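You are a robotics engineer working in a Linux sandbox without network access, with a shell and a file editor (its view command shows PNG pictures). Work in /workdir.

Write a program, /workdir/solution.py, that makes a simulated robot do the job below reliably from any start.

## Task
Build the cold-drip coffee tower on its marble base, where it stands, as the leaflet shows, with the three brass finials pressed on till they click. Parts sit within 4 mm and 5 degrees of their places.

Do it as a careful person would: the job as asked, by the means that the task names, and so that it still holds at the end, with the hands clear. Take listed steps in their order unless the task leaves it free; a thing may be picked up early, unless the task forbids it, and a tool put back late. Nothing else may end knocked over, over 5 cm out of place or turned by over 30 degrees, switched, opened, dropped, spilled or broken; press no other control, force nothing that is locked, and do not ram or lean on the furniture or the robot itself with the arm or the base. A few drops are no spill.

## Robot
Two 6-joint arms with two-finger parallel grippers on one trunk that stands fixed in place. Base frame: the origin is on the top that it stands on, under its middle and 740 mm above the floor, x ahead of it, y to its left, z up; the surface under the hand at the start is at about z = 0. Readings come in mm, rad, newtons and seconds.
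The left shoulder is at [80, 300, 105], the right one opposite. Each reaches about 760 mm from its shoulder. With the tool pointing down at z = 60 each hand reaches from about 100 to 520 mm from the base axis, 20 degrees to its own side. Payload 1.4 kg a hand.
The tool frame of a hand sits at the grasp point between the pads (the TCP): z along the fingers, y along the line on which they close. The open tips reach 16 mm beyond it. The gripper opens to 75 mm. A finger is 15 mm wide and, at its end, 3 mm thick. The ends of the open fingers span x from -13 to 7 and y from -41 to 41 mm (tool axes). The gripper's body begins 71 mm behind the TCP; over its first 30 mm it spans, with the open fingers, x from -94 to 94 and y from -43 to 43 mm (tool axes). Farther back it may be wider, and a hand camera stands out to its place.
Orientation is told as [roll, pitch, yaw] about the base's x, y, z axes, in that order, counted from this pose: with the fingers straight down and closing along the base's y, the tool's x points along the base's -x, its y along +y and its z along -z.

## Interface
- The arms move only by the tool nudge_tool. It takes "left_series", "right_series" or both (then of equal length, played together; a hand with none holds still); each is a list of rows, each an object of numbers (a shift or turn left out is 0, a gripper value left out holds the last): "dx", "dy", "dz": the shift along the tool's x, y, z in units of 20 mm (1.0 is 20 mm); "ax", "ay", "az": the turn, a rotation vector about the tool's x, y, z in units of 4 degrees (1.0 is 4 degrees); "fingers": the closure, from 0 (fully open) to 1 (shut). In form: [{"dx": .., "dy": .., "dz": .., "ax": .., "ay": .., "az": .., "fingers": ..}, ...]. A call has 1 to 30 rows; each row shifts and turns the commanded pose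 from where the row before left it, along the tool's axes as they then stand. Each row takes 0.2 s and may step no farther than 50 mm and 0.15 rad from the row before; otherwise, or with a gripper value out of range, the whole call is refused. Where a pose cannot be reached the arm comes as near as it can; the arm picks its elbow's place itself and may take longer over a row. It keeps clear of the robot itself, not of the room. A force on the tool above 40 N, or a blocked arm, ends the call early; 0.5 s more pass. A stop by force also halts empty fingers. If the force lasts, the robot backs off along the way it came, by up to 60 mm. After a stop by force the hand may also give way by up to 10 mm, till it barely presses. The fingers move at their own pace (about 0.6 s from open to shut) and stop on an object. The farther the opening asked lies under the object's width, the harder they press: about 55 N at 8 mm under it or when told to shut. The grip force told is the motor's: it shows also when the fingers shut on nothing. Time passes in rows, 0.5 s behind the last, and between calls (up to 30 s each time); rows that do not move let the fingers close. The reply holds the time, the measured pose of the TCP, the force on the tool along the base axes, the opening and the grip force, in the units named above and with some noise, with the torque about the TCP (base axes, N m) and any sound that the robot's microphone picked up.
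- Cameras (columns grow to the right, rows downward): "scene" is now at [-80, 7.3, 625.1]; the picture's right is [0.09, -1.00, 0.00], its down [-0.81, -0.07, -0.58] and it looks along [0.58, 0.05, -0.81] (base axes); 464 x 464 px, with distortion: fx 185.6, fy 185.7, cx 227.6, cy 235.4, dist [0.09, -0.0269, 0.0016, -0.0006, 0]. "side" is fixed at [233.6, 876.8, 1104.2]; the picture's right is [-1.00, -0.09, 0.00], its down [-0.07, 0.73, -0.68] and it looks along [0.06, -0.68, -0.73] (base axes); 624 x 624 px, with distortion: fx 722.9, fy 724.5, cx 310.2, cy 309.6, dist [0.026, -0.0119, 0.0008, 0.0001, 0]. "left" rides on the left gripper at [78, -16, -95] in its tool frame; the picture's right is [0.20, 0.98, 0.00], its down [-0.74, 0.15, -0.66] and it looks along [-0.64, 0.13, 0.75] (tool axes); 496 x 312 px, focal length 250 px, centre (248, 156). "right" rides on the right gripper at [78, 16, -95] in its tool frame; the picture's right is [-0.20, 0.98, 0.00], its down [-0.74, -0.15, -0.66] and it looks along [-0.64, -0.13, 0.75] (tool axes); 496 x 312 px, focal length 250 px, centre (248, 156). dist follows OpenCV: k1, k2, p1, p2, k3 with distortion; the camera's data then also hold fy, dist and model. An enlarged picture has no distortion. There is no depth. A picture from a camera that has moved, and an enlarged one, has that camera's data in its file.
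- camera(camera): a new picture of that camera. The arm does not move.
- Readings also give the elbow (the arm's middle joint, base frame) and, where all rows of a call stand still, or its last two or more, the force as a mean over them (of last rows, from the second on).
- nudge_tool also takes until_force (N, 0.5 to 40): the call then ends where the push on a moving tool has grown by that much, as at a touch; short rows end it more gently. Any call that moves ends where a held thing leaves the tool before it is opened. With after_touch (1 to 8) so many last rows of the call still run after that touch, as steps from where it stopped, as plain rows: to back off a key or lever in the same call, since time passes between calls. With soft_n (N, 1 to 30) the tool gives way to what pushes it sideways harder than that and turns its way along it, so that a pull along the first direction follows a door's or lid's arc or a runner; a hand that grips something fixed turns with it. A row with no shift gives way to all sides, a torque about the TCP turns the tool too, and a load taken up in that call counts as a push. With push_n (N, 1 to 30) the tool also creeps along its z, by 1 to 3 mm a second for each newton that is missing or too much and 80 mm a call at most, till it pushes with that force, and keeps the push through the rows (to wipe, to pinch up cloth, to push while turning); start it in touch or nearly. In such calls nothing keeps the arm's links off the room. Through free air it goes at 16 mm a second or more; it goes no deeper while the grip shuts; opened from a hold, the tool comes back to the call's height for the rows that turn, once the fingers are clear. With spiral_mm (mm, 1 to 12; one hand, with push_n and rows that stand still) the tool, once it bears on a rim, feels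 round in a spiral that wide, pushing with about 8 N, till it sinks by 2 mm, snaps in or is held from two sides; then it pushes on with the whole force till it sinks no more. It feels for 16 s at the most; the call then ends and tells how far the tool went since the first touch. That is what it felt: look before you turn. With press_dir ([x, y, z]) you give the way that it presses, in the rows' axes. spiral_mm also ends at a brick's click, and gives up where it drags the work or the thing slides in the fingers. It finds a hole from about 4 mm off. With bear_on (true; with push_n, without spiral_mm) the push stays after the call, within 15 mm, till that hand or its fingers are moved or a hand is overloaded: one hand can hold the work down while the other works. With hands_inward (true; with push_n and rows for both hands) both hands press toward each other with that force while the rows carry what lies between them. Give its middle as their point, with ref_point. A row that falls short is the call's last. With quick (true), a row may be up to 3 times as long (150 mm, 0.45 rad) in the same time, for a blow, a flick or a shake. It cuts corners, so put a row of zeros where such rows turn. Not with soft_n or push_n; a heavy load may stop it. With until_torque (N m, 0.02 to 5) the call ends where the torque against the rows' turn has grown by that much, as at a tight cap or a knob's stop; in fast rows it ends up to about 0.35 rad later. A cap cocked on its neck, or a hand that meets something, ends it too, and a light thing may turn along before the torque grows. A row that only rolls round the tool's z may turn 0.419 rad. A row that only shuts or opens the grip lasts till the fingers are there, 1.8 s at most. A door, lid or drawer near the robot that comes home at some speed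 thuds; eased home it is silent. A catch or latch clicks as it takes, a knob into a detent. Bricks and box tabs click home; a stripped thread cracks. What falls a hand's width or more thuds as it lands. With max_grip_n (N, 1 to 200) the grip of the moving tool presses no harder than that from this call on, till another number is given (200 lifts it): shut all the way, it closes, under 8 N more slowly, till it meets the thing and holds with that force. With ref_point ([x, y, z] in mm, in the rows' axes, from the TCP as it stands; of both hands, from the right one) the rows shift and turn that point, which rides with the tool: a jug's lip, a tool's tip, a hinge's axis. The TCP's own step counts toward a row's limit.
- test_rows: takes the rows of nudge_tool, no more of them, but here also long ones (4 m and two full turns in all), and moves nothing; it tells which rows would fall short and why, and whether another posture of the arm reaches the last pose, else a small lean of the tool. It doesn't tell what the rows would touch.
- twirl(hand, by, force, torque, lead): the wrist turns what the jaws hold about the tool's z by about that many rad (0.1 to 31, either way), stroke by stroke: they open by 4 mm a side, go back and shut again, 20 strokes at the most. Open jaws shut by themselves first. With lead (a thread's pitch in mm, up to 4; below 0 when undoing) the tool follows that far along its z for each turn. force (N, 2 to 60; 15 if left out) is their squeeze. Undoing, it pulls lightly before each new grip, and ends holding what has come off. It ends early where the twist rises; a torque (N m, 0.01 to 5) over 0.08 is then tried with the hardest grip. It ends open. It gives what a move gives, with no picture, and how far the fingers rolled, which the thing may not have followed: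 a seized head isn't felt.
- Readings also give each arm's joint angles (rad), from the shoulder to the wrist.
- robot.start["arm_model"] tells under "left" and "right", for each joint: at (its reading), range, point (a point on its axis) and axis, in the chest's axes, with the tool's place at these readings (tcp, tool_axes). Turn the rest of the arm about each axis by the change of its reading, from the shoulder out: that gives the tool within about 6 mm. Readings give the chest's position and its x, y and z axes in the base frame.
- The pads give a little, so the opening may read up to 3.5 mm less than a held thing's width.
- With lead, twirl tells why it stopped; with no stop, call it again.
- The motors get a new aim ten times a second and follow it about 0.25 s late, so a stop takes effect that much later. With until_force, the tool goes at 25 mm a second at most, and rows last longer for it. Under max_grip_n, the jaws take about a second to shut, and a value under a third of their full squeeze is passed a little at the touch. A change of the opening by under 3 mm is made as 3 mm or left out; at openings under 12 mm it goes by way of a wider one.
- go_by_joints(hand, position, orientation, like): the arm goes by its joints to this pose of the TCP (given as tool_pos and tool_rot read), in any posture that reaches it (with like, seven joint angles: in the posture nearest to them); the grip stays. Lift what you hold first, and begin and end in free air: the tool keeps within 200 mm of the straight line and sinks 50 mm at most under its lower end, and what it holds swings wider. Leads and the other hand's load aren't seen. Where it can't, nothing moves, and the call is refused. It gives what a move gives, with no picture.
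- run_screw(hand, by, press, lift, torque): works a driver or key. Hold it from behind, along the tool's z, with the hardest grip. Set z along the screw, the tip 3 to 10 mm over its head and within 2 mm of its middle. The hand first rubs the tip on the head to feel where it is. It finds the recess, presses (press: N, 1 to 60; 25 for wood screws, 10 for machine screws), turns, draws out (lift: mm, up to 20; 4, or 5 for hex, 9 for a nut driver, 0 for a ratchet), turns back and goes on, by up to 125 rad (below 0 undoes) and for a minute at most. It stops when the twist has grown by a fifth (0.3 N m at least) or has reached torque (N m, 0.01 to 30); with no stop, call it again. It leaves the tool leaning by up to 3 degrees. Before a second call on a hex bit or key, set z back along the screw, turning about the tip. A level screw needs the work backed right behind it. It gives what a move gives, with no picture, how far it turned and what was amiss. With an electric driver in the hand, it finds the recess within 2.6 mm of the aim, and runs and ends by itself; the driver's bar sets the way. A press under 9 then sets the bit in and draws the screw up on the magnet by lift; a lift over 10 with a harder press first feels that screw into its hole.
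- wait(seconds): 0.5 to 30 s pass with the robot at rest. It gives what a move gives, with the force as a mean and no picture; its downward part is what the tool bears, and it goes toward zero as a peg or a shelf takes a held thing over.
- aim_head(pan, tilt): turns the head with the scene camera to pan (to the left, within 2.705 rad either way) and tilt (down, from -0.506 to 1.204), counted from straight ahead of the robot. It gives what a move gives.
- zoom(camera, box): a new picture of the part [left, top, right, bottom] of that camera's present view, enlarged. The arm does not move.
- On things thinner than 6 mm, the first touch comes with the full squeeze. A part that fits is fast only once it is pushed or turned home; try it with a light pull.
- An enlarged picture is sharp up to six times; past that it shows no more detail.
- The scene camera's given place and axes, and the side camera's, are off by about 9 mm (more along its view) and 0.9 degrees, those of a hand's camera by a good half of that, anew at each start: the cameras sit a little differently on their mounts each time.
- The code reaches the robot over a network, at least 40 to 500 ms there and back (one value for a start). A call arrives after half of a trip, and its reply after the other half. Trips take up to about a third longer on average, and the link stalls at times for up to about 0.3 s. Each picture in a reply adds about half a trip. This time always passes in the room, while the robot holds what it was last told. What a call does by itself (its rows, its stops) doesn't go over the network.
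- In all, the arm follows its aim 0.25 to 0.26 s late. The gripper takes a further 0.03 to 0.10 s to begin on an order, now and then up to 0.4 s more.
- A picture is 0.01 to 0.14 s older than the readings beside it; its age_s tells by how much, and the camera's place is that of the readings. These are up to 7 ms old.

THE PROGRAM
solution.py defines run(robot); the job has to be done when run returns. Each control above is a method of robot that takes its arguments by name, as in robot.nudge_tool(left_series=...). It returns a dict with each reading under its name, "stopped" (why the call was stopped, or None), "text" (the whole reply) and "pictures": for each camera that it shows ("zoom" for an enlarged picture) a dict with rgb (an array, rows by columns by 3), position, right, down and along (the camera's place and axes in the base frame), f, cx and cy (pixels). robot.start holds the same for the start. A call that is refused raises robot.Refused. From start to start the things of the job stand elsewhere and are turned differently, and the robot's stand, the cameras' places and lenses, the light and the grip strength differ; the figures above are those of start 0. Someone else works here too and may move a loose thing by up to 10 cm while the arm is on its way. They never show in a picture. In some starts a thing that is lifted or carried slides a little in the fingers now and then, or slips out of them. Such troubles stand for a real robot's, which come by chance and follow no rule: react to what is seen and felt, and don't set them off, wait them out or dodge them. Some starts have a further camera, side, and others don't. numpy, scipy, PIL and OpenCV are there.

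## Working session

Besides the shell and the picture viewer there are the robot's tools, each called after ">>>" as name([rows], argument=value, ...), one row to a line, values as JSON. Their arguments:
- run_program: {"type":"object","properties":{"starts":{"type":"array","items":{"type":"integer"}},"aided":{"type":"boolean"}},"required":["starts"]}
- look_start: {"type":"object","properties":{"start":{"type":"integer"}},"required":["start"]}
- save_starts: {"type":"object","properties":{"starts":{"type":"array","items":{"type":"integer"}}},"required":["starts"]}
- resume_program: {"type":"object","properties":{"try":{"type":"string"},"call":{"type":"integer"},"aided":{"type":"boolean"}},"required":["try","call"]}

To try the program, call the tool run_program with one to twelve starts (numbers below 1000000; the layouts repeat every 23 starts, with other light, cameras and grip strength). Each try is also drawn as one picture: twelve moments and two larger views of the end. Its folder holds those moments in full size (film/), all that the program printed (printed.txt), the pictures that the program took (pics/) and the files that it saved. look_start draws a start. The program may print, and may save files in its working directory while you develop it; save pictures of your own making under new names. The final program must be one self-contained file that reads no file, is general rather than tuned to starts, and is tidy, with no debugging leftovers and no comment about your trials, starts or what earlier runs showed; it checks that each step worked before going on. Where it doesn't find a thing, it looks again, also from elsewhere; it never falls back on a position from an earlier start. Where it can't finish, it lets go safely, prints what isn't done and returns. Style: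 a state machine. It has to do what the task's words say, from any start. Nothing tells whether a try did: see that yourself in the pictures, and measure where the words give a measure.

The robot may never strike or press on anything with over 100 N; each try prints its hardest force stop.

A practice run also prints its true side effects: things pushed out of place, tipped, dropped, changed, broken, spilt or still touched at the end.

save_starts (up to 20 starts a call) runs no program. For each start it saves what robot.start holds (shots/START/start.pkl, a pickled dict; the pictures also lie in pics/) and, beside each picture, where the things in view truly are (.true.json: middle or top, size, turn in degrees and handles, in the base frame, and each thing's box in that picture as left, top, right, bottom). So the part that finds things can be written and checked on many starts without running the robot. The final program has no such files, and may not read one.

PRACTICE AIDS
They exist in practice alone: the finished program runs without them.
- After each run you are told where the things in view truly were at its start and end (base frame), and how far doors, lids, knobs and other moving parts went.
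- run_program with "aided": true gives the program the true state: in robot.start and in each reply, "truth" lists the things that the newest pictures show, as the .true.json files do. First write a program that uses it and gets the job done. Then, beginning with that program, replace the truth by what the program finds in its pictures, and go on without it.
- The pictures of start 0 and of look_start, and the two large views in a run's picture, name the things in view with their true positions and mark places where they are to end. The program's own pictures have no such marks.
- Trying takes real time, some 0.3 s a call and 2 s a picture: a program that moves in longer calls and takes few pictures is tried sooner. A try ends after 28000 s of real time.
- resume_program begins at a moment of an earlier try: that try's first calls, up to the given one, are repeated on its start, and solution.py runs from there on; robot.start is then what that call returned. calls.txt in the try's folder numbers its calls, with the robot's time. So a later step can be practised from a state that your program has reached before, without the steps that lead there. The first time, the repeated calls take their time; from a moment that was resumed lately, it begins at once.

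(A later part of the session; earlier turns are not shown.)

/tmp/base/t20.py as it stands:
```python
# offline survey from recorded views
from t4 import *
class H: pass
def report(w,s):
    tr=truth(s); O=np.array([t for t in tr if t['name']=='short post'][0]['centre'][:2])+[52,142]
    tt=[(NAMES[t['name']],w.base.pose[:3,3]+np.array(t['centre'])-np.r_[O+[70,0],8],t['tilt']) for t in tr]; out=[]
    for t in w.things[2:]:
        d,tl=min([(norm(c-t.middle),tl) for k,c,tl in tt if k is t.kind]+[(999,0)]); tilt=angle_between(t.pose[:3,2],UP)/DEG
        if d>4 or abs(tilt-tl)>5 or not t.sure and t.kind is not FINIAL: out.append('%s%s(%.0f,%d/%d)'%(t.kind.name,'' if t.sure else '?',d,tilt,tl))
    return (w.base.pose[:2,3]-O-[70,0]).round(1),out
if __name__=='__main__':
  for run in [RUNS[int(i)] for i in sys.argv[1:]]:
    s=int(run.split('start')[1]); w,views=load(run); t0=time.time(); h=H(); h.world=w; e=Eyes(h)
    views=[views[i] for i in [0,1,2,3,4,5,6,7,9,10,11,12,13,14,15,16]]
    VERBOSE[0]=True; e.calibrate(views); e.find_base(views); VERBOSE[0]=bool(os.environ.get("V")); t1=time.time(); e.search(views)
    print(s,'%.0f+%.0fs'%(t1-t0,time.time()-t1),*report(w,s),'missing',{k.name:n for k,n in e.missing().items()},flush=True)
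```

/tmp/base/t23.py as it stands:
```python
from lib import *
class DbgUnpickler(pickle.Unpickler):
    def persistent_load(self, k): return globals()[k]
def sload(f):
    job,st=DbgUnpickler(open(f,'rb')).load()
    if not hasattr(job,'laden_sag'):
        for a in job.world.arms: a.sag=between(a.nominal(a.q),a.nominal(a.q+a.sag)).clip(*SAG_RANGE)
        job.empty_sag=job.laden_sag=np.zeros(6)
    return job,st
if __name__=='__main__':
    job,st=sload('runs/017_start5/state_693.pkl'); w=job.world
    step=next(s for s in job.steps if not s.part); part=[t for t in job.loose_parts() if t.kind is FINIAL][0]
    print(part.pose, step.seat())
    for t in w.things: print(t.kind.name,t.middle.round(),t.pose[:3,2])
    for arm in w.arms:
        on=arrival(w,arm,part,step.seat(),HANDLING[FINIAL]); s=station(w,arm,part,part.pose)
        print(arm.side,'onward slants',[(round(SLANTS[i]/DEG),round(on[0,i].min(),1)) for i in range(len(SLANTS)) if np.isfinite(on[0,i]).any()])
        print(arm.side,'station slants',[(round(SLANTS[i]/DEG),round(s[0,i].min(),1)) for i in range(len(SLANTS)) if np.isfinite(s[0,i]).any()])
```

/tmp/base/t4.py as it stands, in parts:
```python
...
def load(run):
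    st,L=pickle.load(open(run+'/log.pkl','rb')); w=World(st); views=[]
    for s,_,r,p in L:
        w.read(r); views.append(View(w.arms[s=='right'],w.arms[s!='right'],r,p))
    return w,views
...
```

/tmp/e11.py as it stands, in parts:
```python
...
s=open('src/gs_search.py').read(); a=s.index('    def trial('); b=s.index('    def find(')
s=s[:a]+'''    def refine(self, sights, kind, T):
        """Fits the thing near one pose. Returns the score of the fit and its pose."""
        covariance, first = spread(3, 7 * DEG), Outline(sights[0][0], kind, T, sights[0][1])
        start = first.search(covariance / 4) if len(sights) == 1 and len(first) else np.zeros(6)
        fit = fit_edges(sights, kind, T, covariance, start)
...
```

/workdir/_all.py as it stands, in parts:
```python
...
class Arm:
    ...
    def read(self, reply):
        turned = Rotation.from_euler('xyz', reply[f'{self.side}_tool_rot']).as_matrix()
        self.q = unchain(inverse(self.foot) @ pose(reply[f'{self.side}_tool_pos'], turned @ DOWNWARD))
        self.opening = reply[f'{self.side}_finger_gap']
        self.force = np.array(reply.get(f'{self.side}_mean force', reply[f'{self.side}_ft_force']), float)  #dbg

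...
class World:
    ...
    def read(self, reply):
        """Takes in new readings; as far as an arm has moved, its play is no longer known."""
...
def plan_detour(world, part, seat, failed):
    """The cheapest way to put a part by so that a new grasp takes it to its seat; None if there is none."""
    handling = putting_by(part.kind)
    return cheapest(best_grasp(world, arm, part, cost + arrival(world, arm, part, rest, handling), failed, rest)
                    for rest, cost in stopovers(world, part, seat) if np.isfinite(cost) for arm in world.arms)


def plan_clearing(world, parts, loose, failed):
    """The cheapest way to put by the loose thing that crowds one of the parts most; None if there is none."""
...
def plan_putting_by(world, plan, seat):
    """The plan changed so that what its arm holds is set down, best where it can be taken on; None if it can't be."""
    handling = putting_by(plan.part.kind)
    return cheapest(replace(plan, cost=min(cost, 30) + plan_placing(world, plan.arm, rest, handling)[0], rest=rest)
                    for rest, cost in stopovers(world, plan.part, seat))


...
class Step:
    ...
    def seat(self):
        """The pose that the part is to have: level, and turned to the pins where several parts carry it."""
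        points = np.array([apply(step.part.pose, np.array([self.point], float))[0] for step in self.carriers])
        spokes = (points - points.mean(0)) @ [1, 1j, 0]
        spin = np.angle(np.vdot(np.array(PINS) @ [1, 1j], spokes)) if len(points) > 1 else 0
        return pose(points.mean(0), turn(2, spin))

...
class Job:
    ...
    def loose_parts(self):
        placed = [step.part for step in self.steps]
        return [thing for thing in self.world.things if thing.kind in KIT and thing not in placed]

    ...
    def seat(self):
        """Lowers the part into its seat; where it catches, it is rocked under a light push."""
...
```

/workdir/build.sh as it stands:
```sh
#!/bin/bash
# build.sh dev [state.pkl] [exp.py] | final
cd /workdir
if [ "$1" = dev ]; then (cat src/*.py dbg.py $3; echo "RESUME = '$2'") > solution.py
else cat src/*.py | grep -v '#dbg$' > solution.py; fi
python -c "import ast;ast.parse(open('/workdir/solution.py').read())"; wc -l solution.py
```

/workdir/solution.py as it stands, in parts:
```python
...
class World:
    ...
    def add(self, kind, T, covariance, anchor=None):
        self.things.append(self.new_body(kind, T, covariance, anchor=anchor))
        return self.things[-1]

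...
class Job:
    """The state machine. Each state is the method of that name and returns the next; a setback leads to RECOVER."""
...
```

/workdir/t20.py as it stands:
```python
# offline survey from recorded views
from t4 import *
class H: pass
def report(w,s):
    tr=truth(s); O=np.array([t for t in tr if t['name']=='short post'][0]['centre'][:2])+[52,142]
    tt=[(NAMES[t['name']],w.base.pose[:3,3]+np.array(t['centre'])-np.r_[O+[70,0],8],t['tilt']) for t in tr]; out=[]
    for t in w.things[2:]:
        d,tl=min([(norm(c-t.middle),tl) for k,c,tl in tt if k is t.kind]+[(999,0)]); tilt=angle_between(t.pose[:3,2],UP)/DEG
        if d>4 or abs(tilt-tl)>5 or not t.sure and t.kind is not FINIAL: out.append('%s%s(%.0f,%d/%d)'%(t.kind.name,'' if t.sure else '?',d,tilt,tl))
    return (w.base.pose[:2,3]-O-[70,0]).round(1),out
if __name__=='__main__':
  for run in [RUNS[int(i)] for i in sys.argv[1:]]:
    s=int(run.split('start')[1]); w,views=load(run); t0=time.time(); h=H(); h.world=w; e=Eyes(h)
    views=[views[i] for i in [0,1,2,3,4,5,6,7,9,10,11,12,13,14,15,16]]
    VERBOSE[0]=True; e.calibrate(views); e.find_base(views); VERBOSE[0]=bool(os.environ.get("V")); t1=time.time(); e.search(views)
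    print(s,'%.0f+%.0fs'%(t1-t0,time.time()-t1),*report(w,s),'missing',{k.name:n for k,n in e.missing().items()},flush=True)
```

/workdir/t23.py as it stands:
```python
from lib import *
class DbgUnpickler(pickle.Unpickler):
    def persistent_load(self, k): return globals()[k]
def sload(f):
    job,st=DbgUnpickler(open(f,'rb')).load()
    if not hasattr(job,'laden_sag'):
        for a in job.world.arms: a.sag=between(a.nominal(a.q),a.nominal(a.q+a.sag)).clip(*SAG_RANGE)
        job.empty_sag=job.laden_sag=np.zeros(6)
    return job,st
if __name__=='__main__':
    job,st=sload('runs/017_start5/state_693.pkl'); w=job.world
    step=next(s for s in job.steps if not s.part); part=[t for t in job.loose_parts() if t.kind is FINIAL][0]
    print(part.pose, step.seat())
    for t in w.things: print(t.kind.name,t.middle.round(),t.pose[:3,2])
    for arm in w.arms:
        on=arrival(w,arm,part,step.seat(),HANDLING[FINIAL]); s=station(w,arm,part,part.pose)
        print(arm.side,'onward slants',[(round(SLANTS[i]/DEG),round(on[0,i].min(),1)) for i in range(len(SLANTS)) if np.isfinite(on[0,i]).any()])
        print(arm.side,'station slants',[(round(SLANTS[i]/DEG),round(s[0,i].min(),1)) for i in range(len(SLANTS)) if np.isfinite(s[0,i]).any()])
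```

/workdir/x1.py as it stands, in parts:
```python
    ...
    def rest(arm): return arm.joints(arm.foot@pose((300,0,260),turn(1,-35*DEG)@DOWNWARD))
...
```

```bash
cd /workdir; grep -B6 -A3 "SETBACK" runs/031_start189/log.txt runs/031_start192/log.txt | cut -c18-220; grep -c thud runs/031_*/log.txt; grep -c snap runs/031_*/log.txt | tr '\n' ' '
```

```text
/log.txt-   steer [ 0.  0. 25.] [0. 0. 0.]
/log.txt-   steer [1.7 1.4 4.1] [ 0.2 -0.4 -0.1]
/log.txt-   v140 r lock 0.76 short:0.76
/log.txt-   in hand [-1.   0.1  0. ] [ 0.2 -1.3 -0.4] gap 17.6
/log.txt-[CARRY] t=940 cpu=178 call=487
/log.txt-   !! stopped in row 7 (right hand): the held thing left the tool; the commanded pose is now the measured one {} []
/log.txt:SETBACK short post 3 the right arm was stopped on its way
/log.txt-[RECOVER] t=944 cpu=178 call=488
/log.txt-[CHOOSE] t=945 cpu=178 call=489
/log.txt-[FIND] t=945 cpu=178 call=489

/log.txt-   push 2.5 reads [-0.4 -0.5 10.6] [-0.3  0.3  0.2] F [0.  0.1 1.6]
/log.txt-   push 0.75 reads [-1.2 -1.  11.1] [-0.3  0.3  0.2] F [ 1.  -0.6  1.6]
/log.txt-   push 1.5 reads [ 0.5 -1.1 10.9] [-0.2  0.2 -0. ] F [1.8 0.9 1.7]
/log.txt-   push 3 reads [ 0.2 -0.8 10.5] [-0.3  0.2 -0.1] F [0.1 0.6 1.6]
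/log.txt-   push 4.5 reads [ 0.5 -0.9 10. ] [-0.5  0.2 -0.2] F [ 0.3 -0.2  2. ]
/log.txt-   push 6 reads [ 0.8 -0.4  9.5] [-0.4  0.3 -0.3] F [-0.1  0.2  4.2]
/log.txt:SETBACK finial 1 the part does not go into its place
/log.txt-[RECOVER] t=1237 cpu=218 call=623
/log.txt-   v175 r lock 0.86 finial:0.83
/log.txt-[CARRY] t=1242 cpu=218 call=627

/log.txt-   v175 r lock 0.72 finial:0.83
/log.txt-   steer [  0.6  -2.7 -16.5] [-0.4  0.2 -0.4]
/log.txt-   steer [-0.4  0.7 -0.6] [-0.1 -0.   0.1]
/log.txt-   gap 20.9 for 22
/log.txt-   steer [ 0.  0. 25.] [0. 0. 0.]
/log.txt-   !! stopped in row 6 (right hand): the held thing left the tool; the commanded pose is now the measured one {} []
/log.txt:SETBACK finial 2 the right hand was stopped
/log.txt-[RECOVER] t=1187 cpu=220 call=640
/log.txt-[CHOOSE] t=1188 cpu=220 call=641
/log.txt-[FIND] t=1188 cpu=220 call=641
runs/031_start183/log.txt:0
runs/031_start184/log.txt:0
runs/031_start185/log.txt:0
runs/031_start186/log.txt:0
runs/031_start187/log.txt:0
runs/031_start188/log.txt:0
runs/031_start189/log.txt:0
runs/031_start190/log.txt:1
runs/031_start191/log.txt:0
runs/031_start192/log.txt:0
runs/031_start194/log.txt:0
runs/031_start183/log.txt:6 runs/031_start184/log.txt:6 runs/031_start185/log.txt:6 runs/031_start186/log.txt:6 runs/031_start187/log.txt:6 runs/031_start188/log.txt:6 runs/031_start189/log.txt:6 runs/031_start190/log.txt:6 runs/031_start191/log.txt:6 runs/031_start192/log.txt:6 runs/031_start194/log.txt:6 
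```

```bash
cd /workdir; cat > t85.py <<'EOF'
exec(open('t23.py').read().split("if __name__")[0])
def show(p): return p and '%s %.1f rest %s up %.1f'%(p.arm.side,p.cost,p.rest[:3,3].round(),p.rest[2,2])
for f in ['runs/031_start190/state_1142.pkl','runs/031_start190/state_901.pkl']:
    job,st=sload(f); print(st,job.plan.part.kind.name,show(plan_putting_by(job.world,job.plan,job.step.seat())))
run='runs/031_start186'
for f in [run+'/'+n for n in sorted(os.listdir(run),key=lambda n:(len(n),n)) if n.startswith('state')]:
    job,st=sload(f); w=job.world
    if st=='SEAT' and job.step.name in('long post 1','brew cup','short post 2','water tank','carafe'):
        print(st,job.step.name,show(plan_putting_by(w,job.plan,job.step.seat())),flush=True)
    if st=='CHOOSE' and job.steps:
        step=next((s for s in job.steps if not s.part),None)
        if step and step.name in('drip screen','lid'):
            parts=[t for t in job.loose_parts() if t.kind is step.kind]; p=plan_clearing(w,parts,job.loose_parts(),[])
            print(st,step.name,'detour',show(plan_detour(w,parts[0],step.seat(),[])),'clearing',p and p.part.kind.name,show(p),flush=True)
EOF
(python t20.py 11 1 > /tmp/a.txt 2>&1 &); python t85.py; ./build.sh dev; timeout 400 python fake.py 2>&1 | tail -4; grep -v base /tmp/a.txt
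```

```text
RECOVER water tank left 2.5 rest [196. 262.  28.] up 0.0
RECOVER lid right 3.5 rest [ 504. -163.   45.] up 1.0
SEAT carafe left 2.0 rest [252. -29.  -0.] up 1.0
SEAT long post 1 left 4.7 rest [206. 275.   9.] up 0.0
SEAT brew cup left 2.2 rest [206. 306.  10.] up 0.5
CHOOSE drip screen detour right 4.7 rest [252. -29.  -0.] up 1.0 clearing lid right 3.1 rest [252. -29.  -0.] up 1.0
SEAT short post 2 left 4.4 rest [161. 302.   9.] up 0.0
SEAT water tank right 2.2 rest [ 208. -263.   28.] up 0.0
CHOOSE lid detour right 4.6 rest [ 515. -158.   45.] up 1.0 clearing None None
2482 solution.py
The tower is built.
calls 644 time 1601 cpu 78
The tower is built.
calls 40 time 1671 cpu 80
6 13+54s [-6.9 -3. ] ['water tank?(5,90/90)', 'drip screen?(6,2/0)', 'finial?(127,83/84)'] missing {}
```

```bash
cd /workdir; cp -r src old/src_12; ./build.sh final; grep -n -i "dbg\|debug\|truth\|open(\|pickle\|trial [0-9]\|start [0-9]\|TODO\|aided" solution.py; awk 'length>120{print FILENAME": "FNR}' solution.py; python -m pyflakes solution.py 2>&1 | head; python - <<'EOF'
import ast,builtins,re
src=open('/workdir/solution.py').read(); t=ast.parse(src)
defined=set(dir(builtins))
for n in ast.walk(t):
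    if isinstance(n,(ast.FunctionDef,ast.ClassDef)): defined.add(n.name)
    elif isinstance(n,ast.Name) and isinstance(n.ctx,ast.Store): defined.add(n.id)
    elif isinstance(n,ast.arg): defined.add(n.arg)
    elif isinstance(n,ast.alias): defined.add((n.asname or n.name).split('.')[0])
    elif isinstance(n,ast.ExceptHandler) and n.name: defined.add(n.name)
print('undefined',{n.id for n in ast.walk(t) if isinstance(n,ast.Name) and n.id not in defined})
words=re.findall(r'\w+',src)
names=[n.name for n in ast.walk(t) if isinstance(n,(ast.FunctionDef,ast.ClassDef))]+[x.id for n in t.body if isinstance(n,ast.Assign) for x in ast.walk(n.targets[0]) if isinstance(x,ast.Name)]+[(a.asname or a.name) for n in ast.walk(t) if isinstance(n,(ast.Import,ast.ImportFrom)) for a in n.names]
print('used once',[n for n in names if words.count(n)==1])
EOF
cat src/a_geometry.py src/c_arm.py src/h_hands.py
```

```text
2386 solution.py
python3.13: No module named pyflakes
undefined set()
used once ['__post_init__', '__len__', 'choose', 'release', 'check', 'recover', 'let_go', 'withdraw']
"""Builds the cold-drip coffee tower on its marble base.

Every part is a solid of revolution, so one edge model serves to find it, to measure it and to keep clear of it.
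A Kalman filter holds the places of the parts together with the errors of the arms and of their cameras; each
picture of the hand cameras corrects it. A state machine (class Job) takes the leaflet's steps one by one.
Lengths are in mm, angles in rad, forces in N; poses are 4 x 4 matrices in the base frame.
"""
import math
from copy import copy
from dataclasses import dataclass, field, replace
from enum import Enum, auto
from operator import itemgetter

import cv2
import numpy as np
from scipy.linalg import block_diag
from scipy.sparse.csgraph import dijkstra
from scipy.spatial.transform import Rotation

# ---------------------------------------------------------------------------------------------------- geometry

DEG = math.pi / 180
UP = np.array([0.0, 0.0, 1.0])
LEVEL = np.eye(3)
CHANCE = np.random.default_rng(0)
DOWNWARD = np.diag([-1.0, 1.0, -1.0])


def norm(v):
    return np.linalg.norm(v, axis=-1)


def unit(v):
    v = np.asarray(v, float)
    return v / np.maximum(norm(v), 1e-12)[..., None]


def angle_between(a, b):
    return np.arccos(np.clip(np.sum(unit(a) * unit(b), -1), -1, 1))


def box_distances(points, box):
    """How far points lie outside a box that is given by its least and greatest x, y and z."""
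    beyond = np.maximum(box[0] - points, points - box[1])
    return norm(np.maximum(beyond, 0)) + np.minimum(beyond.max(-1), 0)


def grid(*axes):
    """All combinations of the given values, as one flat array for each axis."""
    return [a.ravel() for a in np.meshgrid(*axes, indexing='ij')]


def turn(axis, angle):
    """Rotation matrices about the x, y or z axis (0, 1, 2)."""
    angle = np.asarray(angle, float)
    R = np.zeros(angle.shape + (3, 3))
    i, j = (axis + 1) % 3, (axis + 2) % 3
    R[..., axis, axis] = 1
    R[..., i, i] = R[..., j, j] = np.cos(angle)
    R[..., j, i] = np.sin(angle)
    R[..., i, j] = -np.sin(angle)
    return R


def rotation(vector):
    return Rotation.from_rotvec(np.array(vector, float)).as_matrix()


def alignment(a, b):
    """The smallest rotation that takes the direction a to the direction b."""
    return rotation(unit(np.cross(a, b) + [1e-9, 0, 0]) * angle_between(a, b)[..., None])


def pose(position=(0, 0, 0), R=LEVEL):
    position = np.asarray(position, float)
    T = np.zeros(np.broadcast_shapes(position.shape[:-1], R.shape[:-2]) + (4, 4))
    T[..., :3, :3], T[..., :3, 3], T[..., 3, 3] = R, position, 1
    return T


def inverse(T):
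    R = T[..., :3, :3].swapaxes(-1, -2)
    return pose(-(R @ T[..., :3, 3:])[..., 0], R)


def apply(T, points):
    return points @ T[..., :3, :3].swapaxes(-1, -2) + T[..., None, :3, 3]


def along(T, height):
    """The point at this height on the z axis of a pose."""
    return T[..., :3, 3] + height * T[..., :3, 2]


def shifted(T, shift):
    return pose(T[..., :3, 3] + shift, T[..., :3, :3])


def twist(T, x):
    """A pose shifted by x[:3] and turned by x[3:] about its own origin."""
    return pose(T[..., :3, 3] + x[..., :3], rotation(x[..., 3:6]) @ T[..., :3, :3])


def between(A, B):
    """The twist that takes the pose A to the pose B."""
    turned = Rotation.from_matrix(B[..., :3, :3] @ A[..., :3, :3].swapaxes(-1, -2)).as_rotvec()
    return np.concatenate([B[..., :3, 3] - A[..., :3, 3], turned], -1)


def motion(points, origin):
    """How points move with a twist about the origin: n x 3 x 6."""
    arm = np.cross(LEVEL, (points - origin)[:, None, :]).swapaxes(1, 2)
    return np.concatenate([np.broadcast_to(LEVEL, arm.shape), arm], 2)


def transfer(origin, point):
    """The matrix that restates a twist about the origin as a twist about the point."""
    return np.vstack([motion(point[None], origin)[0], np.eye(6)[3:]])


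def spread(shift, tilt, rise=None, spin=None):
    """The covariance of a twist; rise and spin are its parts along and about z."""
    rise = shift if rise is None else rise
    spin = tilt if spin is None else spin
    return np.diag(np.square([shift, shift, rise, tilt, tilt, spin]))


# -------------------------------------------------------------------------------------------------------- arms

SHOULDER_OUT, SHOULDER_UP, UPPER_ARM, FOREARM, FOREARM_BEND, WRIST_LINK = 20, 105, 264, 252.24, 0.2402, 74
TOOL_OFFSET = np.array([44, 0, 166.3])
JOINT_LOW = np.array([-1.9, -1.536, 0.3, -1.536, -1.536, -2.059])
JOINT_HIGH = np.array([1.9, 2.059, 3.054, 1.536, 1.536, 2.059])
JOINT_STIFFNESS = np.array([80, 80, 80, 10, 10, 10]) * 1000
SAG_RANGE = np.array([(-6, -6, -4, -2.5, -2.5, -2), (6, 6, 16, 2.5, 2.5, 2)]) * np.repeat([1, DEG], 3)
FULL_OPENING = 75
ARM_FOOT = np.array([(-37, -101, -50), (37, 101, 64)], float)
UPPER_ARM_RADIUS = 38

FINGER_SPHERES = np.array([
    (5, 14, 2), (-5, 14, 2), (4.5, 8, 2.5), (-9, 8, 2.5), (4, 1, 3), (-5, 1, 3), (-14, 1, 3), (3, -8, 4), (-10, -8, 4),
    (-22, -8, 4), (2, -18, 6), (-14, -18, 6), (-29, -18, 6), (0, -31, 9), (-20, -31, 9), (-38, -31, 9), (-2, -46, 13),
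    (-28, -46, 13), (-52, -46, 11), (-4, -61, 15), (-35, -61, 15), (-64, -61, 13), (-88, -63, 12)], float)
PALM_SPHERES = np.array([(x, y, -81, 14) for x in (-89, -68, -47, -26, -5) for y in (-32, -11, 11, 32)]
                        + [(-44, 0, z, 35) for z in (-112, -140, -170)], float)
FINGER_EDGE = np.array([(6.9, 27.2, -58), (7, 7.7, -10.5), (7, 2.95, 16), (7, 0.1, 16), (-6.1, 0.1, 16),
                        (-48.9, 2, -34.1)])
FINGER_PLANES = np.array([(1, 0, 0, 7.7), (0, 0, 1, 17), (0, 0, -1, 71), (-0.751, 0, 0.66, 17.5),
                          (-0.34, 0, 0.94, 22), (0, -1, -0.04, -0.2), (0, 1, 0.33, 9.5)])
PALM_PLANES = np.array([(1, 0, 0, 9), (-1, 0, 0, 104), (0, 1, 0, 47), (0, -1, 0, 47), (0, 0, 1, -52), (0, 0, -1, 92)])


def chain(q):
    """Shoulder, elbow, wrist, the wrist link's frame and the tool's pose, seen from the arm's foot."""
    swivel = turn(2, q[..., 0])

    def link(length, pitch):
        return length * (np.sin(pitch)[..., None] * swivel[..., 0] + np.cos(pitch)[..., None] * UP)

    pitch = q[..., 1:4].sum(-1)
    shoulder = SHOULDER_OUT * swivel[..., 0] + SHOULDER_UP * UP
    elbow = shoulder + link(UPPER_ARM, q[..., 1])
    wrist = elbow + link(FOREARM, q[..., 1] + q[..., 2] - FOREARM_BEND)
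    knuckle = pose(wrist + link(WRIST_LINK, pitch), swivel @ turn(1, pitch))
    tool = knuckle @ pose(R=turn(0, q[..., 4]) @ turn(2, q[..., 5])) @ pose(TOOL_OFFSET)
    return shoulder, elbow, wrist, knuckle, tool


def unchain(T):
    """The joint angles for tool poses seen from the arm's foot; beyond reach the elbow is out of its range."""
    x, y, z = np.moveaxis(T[..., :3, 3] - T[..., :3, :3] @ TOOL_OFFSET, -1, 0)
    swivel = np.arctan2(y, x)
    R = turn(2, -swivel) @ T[..., :3, :3]
    pitch = (np.arctan2(R[..., 0, 2], R[..., 2, 2]) + math.pi / 2) % (2 * math.pi) - math.pi / 2
    out = np.hypot(x, y) - SHOULDER_OUT - WRIST_LINK * np.sin(pitch)
    up = z - SHOULDER_UP - WRIST_LINK * np.cos(pitch)
    fold = np.arccos(np.clip((out ** 2 + up ** 2 - UPPER_ARM ** 2 - FOREARM ** 2) / (2 * UPPER_ARM * FOREARM), -1, 1))
    lean = np.arctan2(out, up) - np.arctan2(FOREARM * np.sin(fold), UPPER_ARM + FOREARM * np.cos(fold))
    return np.stack([swivel, lean, fold + FOREARM_BEND, pitch - lean - fold - FOREARM_BEND,
                     -np.arcsin(np.clip(R[..., 1, 2], -1, 1)), np.arctan2(R[..., 1, 0], R[..., 1, 1])], -1)


def slack(q):
    """How far joint angles keep from the nearest limit; an arm near full stretch counts as near a limit."""
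    room = np.minimum(q - JOINT_LOW, JOINT_HIGH - q)
    return np.minimum(room.min(-1), 0.4 * (q[..., 2] - 0.45))


def weight_torques(q):
    """The torque (N m) of the arm's own weight about the shoulder, the elbow and the wrist's first two joints."""
    shoulder, elbow, wrist, knuckle, tool = chain(q)
    masses = [(1.2, (shoulder + elbow) / 2), (0.9, (elbow + wrist) / 2), (0.45, along(knuckle, -15)),
              (0.9, knuckle[..., :3, 3] + 54 * tool[..., :3, 2])]
    joints = [(shoulder, 1), (elbow, 1), (wrist, 1), (knuckle[..., :3, 3], 0)]
    return np.stack([sum(np.sum(np.cross(centre - pivot, -9.81e-3 * mass * UP) * knuckle[..., :3, axis], -1)
                         for mass, centre in masses[i:]) for i, (pivot, axis) in enumerate(joints)], -1)


def inside_hull(planes, eye, points):
    """Whether the lines from the eye to the points cut the convex solid with normal . x <= offset for all planes."""
    room = planes[:, 3] - planes[:, :3] @ eye
    rate = (points - eye) @ planes[:, :3].T
    with np.errstate(divide='ignore', invalid='ignore'):
        t = room / rate
    return np.where(rate < 0, t, 0).max(1, initial=0) < np.where(rate >= 0, t, 1).min(1, initial=1)


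class Arm:
    """One arm: its readings, and the errors that turn them into its true pose.

    The errors are the twist of its mount, the offsets of its joints, their give under the arm's weight and
    the play at the wrist, which changes with every move.
    """
    MOUNT, OFFSETS, GIVE, PLAY = slice(0, 6), slice(6, 12), slice(12, 16), slice(16, 22)
    USUAL_ERRORS = np.r_[0, 0, 0, 0, -0.8 * DEG, 0, np.zeros(6), np.array([0.05, 0.1, 0.2, 1]) * DEG, np.zeros(6)]
    ERROR_SIZES = np.r_[10, 4, 3, np.array([0.4, 0.5, 0.3, 0.5, 0.5, 0.5, 3, 3, 3, 0.05, 0.1, 0.25, 0.7]) * DEG,
                        0.6, 0.6, 0.6, np.full(3, 0.18 * DEG)]

    def __init__(self, side):
        self.side = side
        self.sign = sign = 1 if side == 'left' else -1
        self.foot = pose((60, 300 * sign, 0))
        self.errors = self.USUAL_ERRORS.copy()
        axes = [(0.203 * sign, 0.9792, 0), (-0.7386, 0.1532 * sign, -0.6565), (-0.6428, 0.1332 * sign, 0.7543)]
        self.camera_mount = pose((78, -16 * sign, -95), Rotation.from_matrix(np.transpose(axes)).as_matrix())
        stick = np.linspace((-10, 0, -121, 11), (62, -13 * sign, -110, 11), 5)
        self.bulk = np.vstack([PALM_SPHERES, stick, (81, -16 * sign, -105, 21)])
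        self.q = self.command = None
        self.opening, self.sag = FULL_OPENING, np.zeros(6)
        self.slots = self.camera = self.fingers = self.held = self.colour_cast = None

    def read(self, reply):
        turned = Rotation.from_euler('xyz', reply[f'{self.side}_tool_rot']).as_matrix()
        self.q = unchain(inverse(self.foot) @ pose(reply[f'{self.side}_tool_pos'], turned @ DOWNWARD))
        self.opening = reply[f'{self.side}_finger_gap']
        self.force = np.array(reply.get(f'{self.side}_mean force', reply[f'{self.side}_ft_force']), float)  #dbg

    def nominal(self, q):
        return self.foot @ chain(q)[-1]

    def displaced(self, q, x):
        """The joint angles, within their ranges, that twist the tool by x from its pose at q."""
        T = twist(self.nominal(np.clip(q, JOINT_LOW, JOINT_HIGH)), x)
        return np.clip(unchain(inverse(self.foot) @ T), JOINT_LOW + 0.004, JOINT_HIGH - 0.004)

    def learn_sag(self, q, share):
        """Adds to the sag, a twist of the tool, a share of how far the arm has stayed off these joint angles."""
        self.sag = np.clip(self.sag + share * between(self.nominal(self.q), self.nominal(q)), *SAG_RANGE)

    def bends(self, q, errors):
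        give = errors[..., self.GIVE] * weight_torques(q)
        return errors[..., self.OFFSETS] + np.pad(give, [(0, 0)] * (give.ndim - 1) + [(1, 1)])

    def frames(self, q, errors=None):
        """The arm's true mount and, seen from it, its chain at these readings."""
        errors = self.errors if errors is None else errors
        return twist(self.foot, errors[..., self.MOUNT]), chain(q + self.bends(q, errors))

    def tool(self, q=None, errors=None):
        """The true pose of the tool at these readings."""
        errors = self.errors if errors is None else errors
        mount, links = self.frames(self.q if q is None else q, errors)
        return twist(mount @ links[-1] @ pose(-TOOL_OFFSET), errors[..., self.PLAY]) @ pose(TOOL_OFFSET)

    def joints(self, T):
        """The readings at which the tool truly has these poses."""
        T = twist(T @ pose(-TOOL_OFFSET), -self.errors[self.PLAY]) @ pose(TOOL_OFFSET)
        true = unchain(inverse(twist(self.foot, self.errors[self.MOUNT])) @ T)
        return true - self.bends(true - self.errors[self.OFFSETS], self.errors)

    def lead_per_newton(self, q):
        """How far the command has to run ahead of the soft joints for the tool to push straight down with 1 N."""
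        heights = self.nominal(q[..., None, :] + 1e-4 * np.eye(7, 6))[..., 2, 3]
        return (heights[..., 6:] - heights[..., :6]) / 1e-4 / JOINT_STIFFNESS

    def sensitivity(self):
        """The twist of the tool for each of the errors: 6 x 22."""
        nudges = np.diag(self.ERROR_SIZES * 1e-3)
        return between(self.tool(), self.tool(errors=self.errors + nudges)).T / (self.ERROR_SIZES * 1e-3)

    def hand_spheres(self, opening):
        """Spheres (x, y, z, radius) in the tool's frame that fill the hand and its camera."""
        x, z, radius = FINGER_SPHERES.T
        y = opening / 2 + 0.03 * (16 - z) + radius
        return np.vstack([np.c_[x, y, z, radius], np.c_[x, -y, z, radius], self.bulk])

    def link_spheres(self, q):
        """Centres and radii of spheres that fill the wrist, the forearm and the upper arm."""
        mount, (shoulder, elbow, wrist, knuckle, _) = self.frames(q)
        s = np.linspace(0, 1, 6)[:, None]
        links = [a[..., None, :] * (1 - s) + b[..., None, :] * s for a, b in ((wrist, elbow), (elbow, shoulder))]
        motors = apply(knuckle, np.array([(-62, 0, -14), (0, 0, -35)], float))
        return apply(mount, np.concatenate([motors] + links, -2)), np.r_[50, 42, np.full(6, 46), np.full(6, 40)]

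    def own_gaps(self, q, spheres):
        """How far spheres on the hand keep off the foot and the upper arm, truly and as the robot reckons it."""
        shoulder, elbow, _, _, tool = chain(np.stack([q, q + self.bends(q, self.errors)]))
        points, shoulder, run = apply(tool, spheres[:, :3]), shoulder[..., None, :], (elbow - shoulder)[..., None, :]
        nearest = shoulder + run * np.clip(np.sum((points - shoulder) * run, -1, keepdims=True) / UPPER_ARM ** 2, 0, 1)
        gaps = np.minimum(norm(points - nearest) - UPPER_ARM_RADIUS, box_distances(points, ARM_FOOT))
        return gaps.min(0) - spheres[:, 3]

    def hides(self, eye, points, own):
        """Which points the arm hides from the eye; own tells that the eye is the arm's own camera."""
        tool = self.tool()
        local_eye, local = apply(inverse(tool), eye[None])[0], apply(inverse(tool), points)
        hidden = inside_hull(PALM_PLANES, local_eye, local)
        for mirror in ([1, 1, 1], [1, -1, 1]):
            shift = [0, self.opening / 2, 0]
            hidden |= inside_hull(FINGER_PLANES, local_eye * mirror - shift, local * mirror - shift)
        if not own:
            centres, radii = self.link_spheres(self.q)
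            centres, radii = np.vstack([centres, apply(tool, self.bulk[:, :3])]) - eye, np.r_[radii, self.bulk[:, 3]]
            rays = points - eye
            nearest = np.clip(rays @ centres.T / np.sum(rays * rays, 1)[:, None], 0, 1)
            hidden |= (norm(nearest[..., None] * rays[:, None] - centres) < radii).any(1)
        return hidden


def finger_kind(opening):
    edge = FINGER_EDGE + [0, opening / 2, 0]
    return Kind('fingers', [Wire(edge), Wire(edge * [1, -1, 1])])


# ------------------------------------------------------------------------------------------------------ moving

PICTURE_SIZE = np.array([496, 312])
FOCAL_LENGTH = 250
FRICTION_LAG = np.array([0.14, 0.2, 0.17, 0.2, 0.18, 0.2]) * DEG


class Setback(Exception):
    """A step did not go as planned; the job goes on from what is then seen."""


class Hands:
    """Moves the arms, works the fingers and takes pictures; all readings go into the world model."""

    def __init__(self, robot, world):
        self.robot, self.world = robot, world
        self.heard, self.settled = '', False
        for arm in world.arms:
            arm.command = arm.q

    def call(self, control, **arguments):
        reply = getattr(self.robot, control)(**arguments)
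        self.settled = control == 'wait'
        self.world.read(reply)
        dbg_call(self, control, arguments, reply)  #dbg
        self.heard += str(reply.get('heard', ''))
        return reply

    def play(self, arm, commands, pause=1, **options):
        """Plays one row for each set of commanded joint angles. Tells whether all of them ran."""
        commands = np.vstack([arm.command, commands])
        DBG['rows'] = (arm.side, commands)  #dbg
        steps = between(arm.nominal(commands[:-1]), arm.nominal(commands[1:]))
        counts = np.ceil(np.maximum(norm(steps[:, :3]) / 46, norm(steps[:, 3:]) / 0.14) + 1e-9).astype(int)
        legs = [np.linspace(a, b, count + 1)[1:] for a, b, count in zip(commands, commands[1:], counts)]
        poses = arm.nominal(np.vstack([arm.command] + legs))
        steps = between(pose(), inverse(poses[:-1]) @ poses[1:]) / np.repeat([20, 4 * DEG], 3)
        rows = [dict(zip(('dx', 'dy', 'dz', 'ax', 'ay', 'az'), map(float, step))) for step in steps]
        rows += [{'dx': 0.0}] * pause
        for first in range(0, len(rows), 30):
            reply = self.call('nudge_tool', **{f'{arm.side}_series': rows[first:first + 30]}, **options)
            if reply['stopped'] or any('out of reach' in key for key in reply):
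                arm.command = arm.q
                return False
        arm.command = commands[-1]
        return True

    def follow(self, arm, way, push=0, learn=0.5):
        """Plays one row for each set of joint angles, with the command ahead by as much as the soft joints trail.

        They trail by their friction, by the sag under a load, which is learnt from where they come to rest, and
        by what it takes to push down with a force of push.
        """
        onward = way[-1] - np.vstack([arm.q, way])[max(-len(way) - 1, -3)]
        lead = FRICTION_LAG * np.tanh(onward / (0.15 * DEG)) + push * arm.lead_per_newton(way[-1])
        share = np.minimum(np.arange(1, len(way) + 1) / min(len(way), 4), 1)[:, None]
        trail = between(arm.nominal(arm.q), arm.nominal(arm.command))
        done = self.play(arm, arm.displaced(way + share * lead, share * arm.sag + (1 - share) * trail))
        arm.learn_sag(way[-1], done * learn)
        return done

    def go(self, arm, goal):
        if not self.try_to_go(arm, goal):
            raise Setback(f'the {arm.side} arm has no free way')

    def try_to_go(self, arm, goal):
        """Takes the arm, with what it holds, to these joint angles. Tells whether there was a free way.

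        The arm cuts corners, so it goes slowly round them and where there is little room.
        """
        load = load_spheres(arm.held.kind, arm.held.local) if arm.held else None
        outside = Obstacles(self.world, arm).clearance(arm.q[None], arm.opening, load)[0] > 0
        obstacles = Obstacles(self.world, arm, wary=outside)

        def clearance(q):
            return obstacles.clearance(q, arm.opening, load)

        way = route(clearance, arm.q, goal)
        if way is None:
            return False
        way = np.vstack([arm.q, way])
        legs = np.diff(way, axis=0) * JOINT_LEVERS
        bends = np.pad(angle_between(legs[:-1], legs[1:]), 1)
        poses, pace, chosen = arm.nominal(way), np.clip(clearance(way) / (1 + 1.5 * bends), 9, 45), [0]
        for i in range(1, len(way) - 1):
            step = between(poses[chosen[-1]], poses[i + 1])
            limit = min(pace[chosen[-1]:i + 2].min(), 12 + 0.5 * travel(way[i], goal), 12 * len(chosen))
            if norm(step[:3]) + 100 * norm(step[3:]) > limit or norm(step[3:]) > 0.12:
                chosen.append(i)
        if not self.follow(arm, way[chosen[1:] + [-1]]):
            raise Setback(f'the {arm.side} arm was stopped on its way')
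        return True

    def park(self, arm):
        if travel(arm.q, REST) > 30:
            self.go(arm, REST)

    def slide(self, arm, T, pace=8, **options):
        """Moves the tool straight to a true pose, by pace mm a row. Tells whether nothing stopped it."""
        step = between(arm.tool(), T)
        count = max(1, math.ceil(norm(step[:3]) / pace), math.ceil(norm(step[3:]) / 0.05))
        return self.follow(arm, arm.joints(twist(arm.tool(), np.linspace(0, 1, count + 1)[1:, None] * step)), **options)

    def steer(self, arm, T, tolerance, tries=3, pace=8):
        """Slides the tool to a pose, and again for as long as it is off by more than the tolerance."""
        for _ in range(tries):
            error = between(arm.tool(), T)
            dbg('   steer', error[:3].round(1), (error[3:] / DEG).round(1))  #dbg
            if max(norm(error[:2]), abs(error[2]) / 2, norm(error[3:]) / (2 * DEG)) < tolerance:
                break
            if not self.slide(arm, T, pace):
                raise Setback(f'the {arm.side} hand was stopped')

    def set_fingers(self, arm, opening, **options):
        if abs(opening - arm.opening) > 1.5:
            closure = float(np.clip(1 - opening / FULL_OPENING, 0, 1))
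            self.call('nudge_tool', **{f'{arm.side}_series': [{'fingers': closure}]}, **options)

    def picture(self, arm, points=None):
        """A view from the arm's camera: all of it, or enlarged to what frames the points."""
        if not self.settled:
            self.call('wait', seconds=0.5)
        box = None if points is None else framing(apply(inverse(arm.camera.pose), points))
        if box:
            picture = self.robot.zoom(camera=arm.side, box=box)['pictures']['zoom']
        else:
            picture = self.robot.camera(camera=arm.side)['pictures'][arm.side]
        DBG['calls'] += 1  #dbg
        return View(arm, self.world.other(arm), self.world.readings, picture)


def framing(points):
    """The box of a hand camera's picture that frames points given in its axes; None if that is nearly all of it."""
    pixels = PICTURE_SIZE / 2 + FOCAL_LENGTH * points[:, :2] / np.maximum(points[:, 2:], 20)
    low, high = np.clip([pixels.min(0), pixels.max(0)], 0, PICTURE_SIZE)
    share = max(((high - low) / PICTURE_SIZE).max(), 0.2)
    if share > 0.9:
        return None
    half = share * PICTURE_SIZE / 2
    middle = np.clip((low + high) / 2, half, PICTURE_SIZE - half)
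    return np.r_[middle - half, middle + half].clip(0).tolist()


def load_spheres(kind, local):
    spheres = kind.spheres()
    return np.c_[apply(local, spheres[:, :3]), spheres[:, 3]]
```

```bash
cd /workdir; python -c "
import solution, pickle
j=solution.Job(type('R',(),{'start':pickle.load(open('shots/0/start.pkl','rb'))})()); print('ok')"; md5sum solution.py; cp solution.py old/final_12.py
```

```text
ok
a671d9e91658cb9c2082a5ee9fb02fd2  solution.py
```

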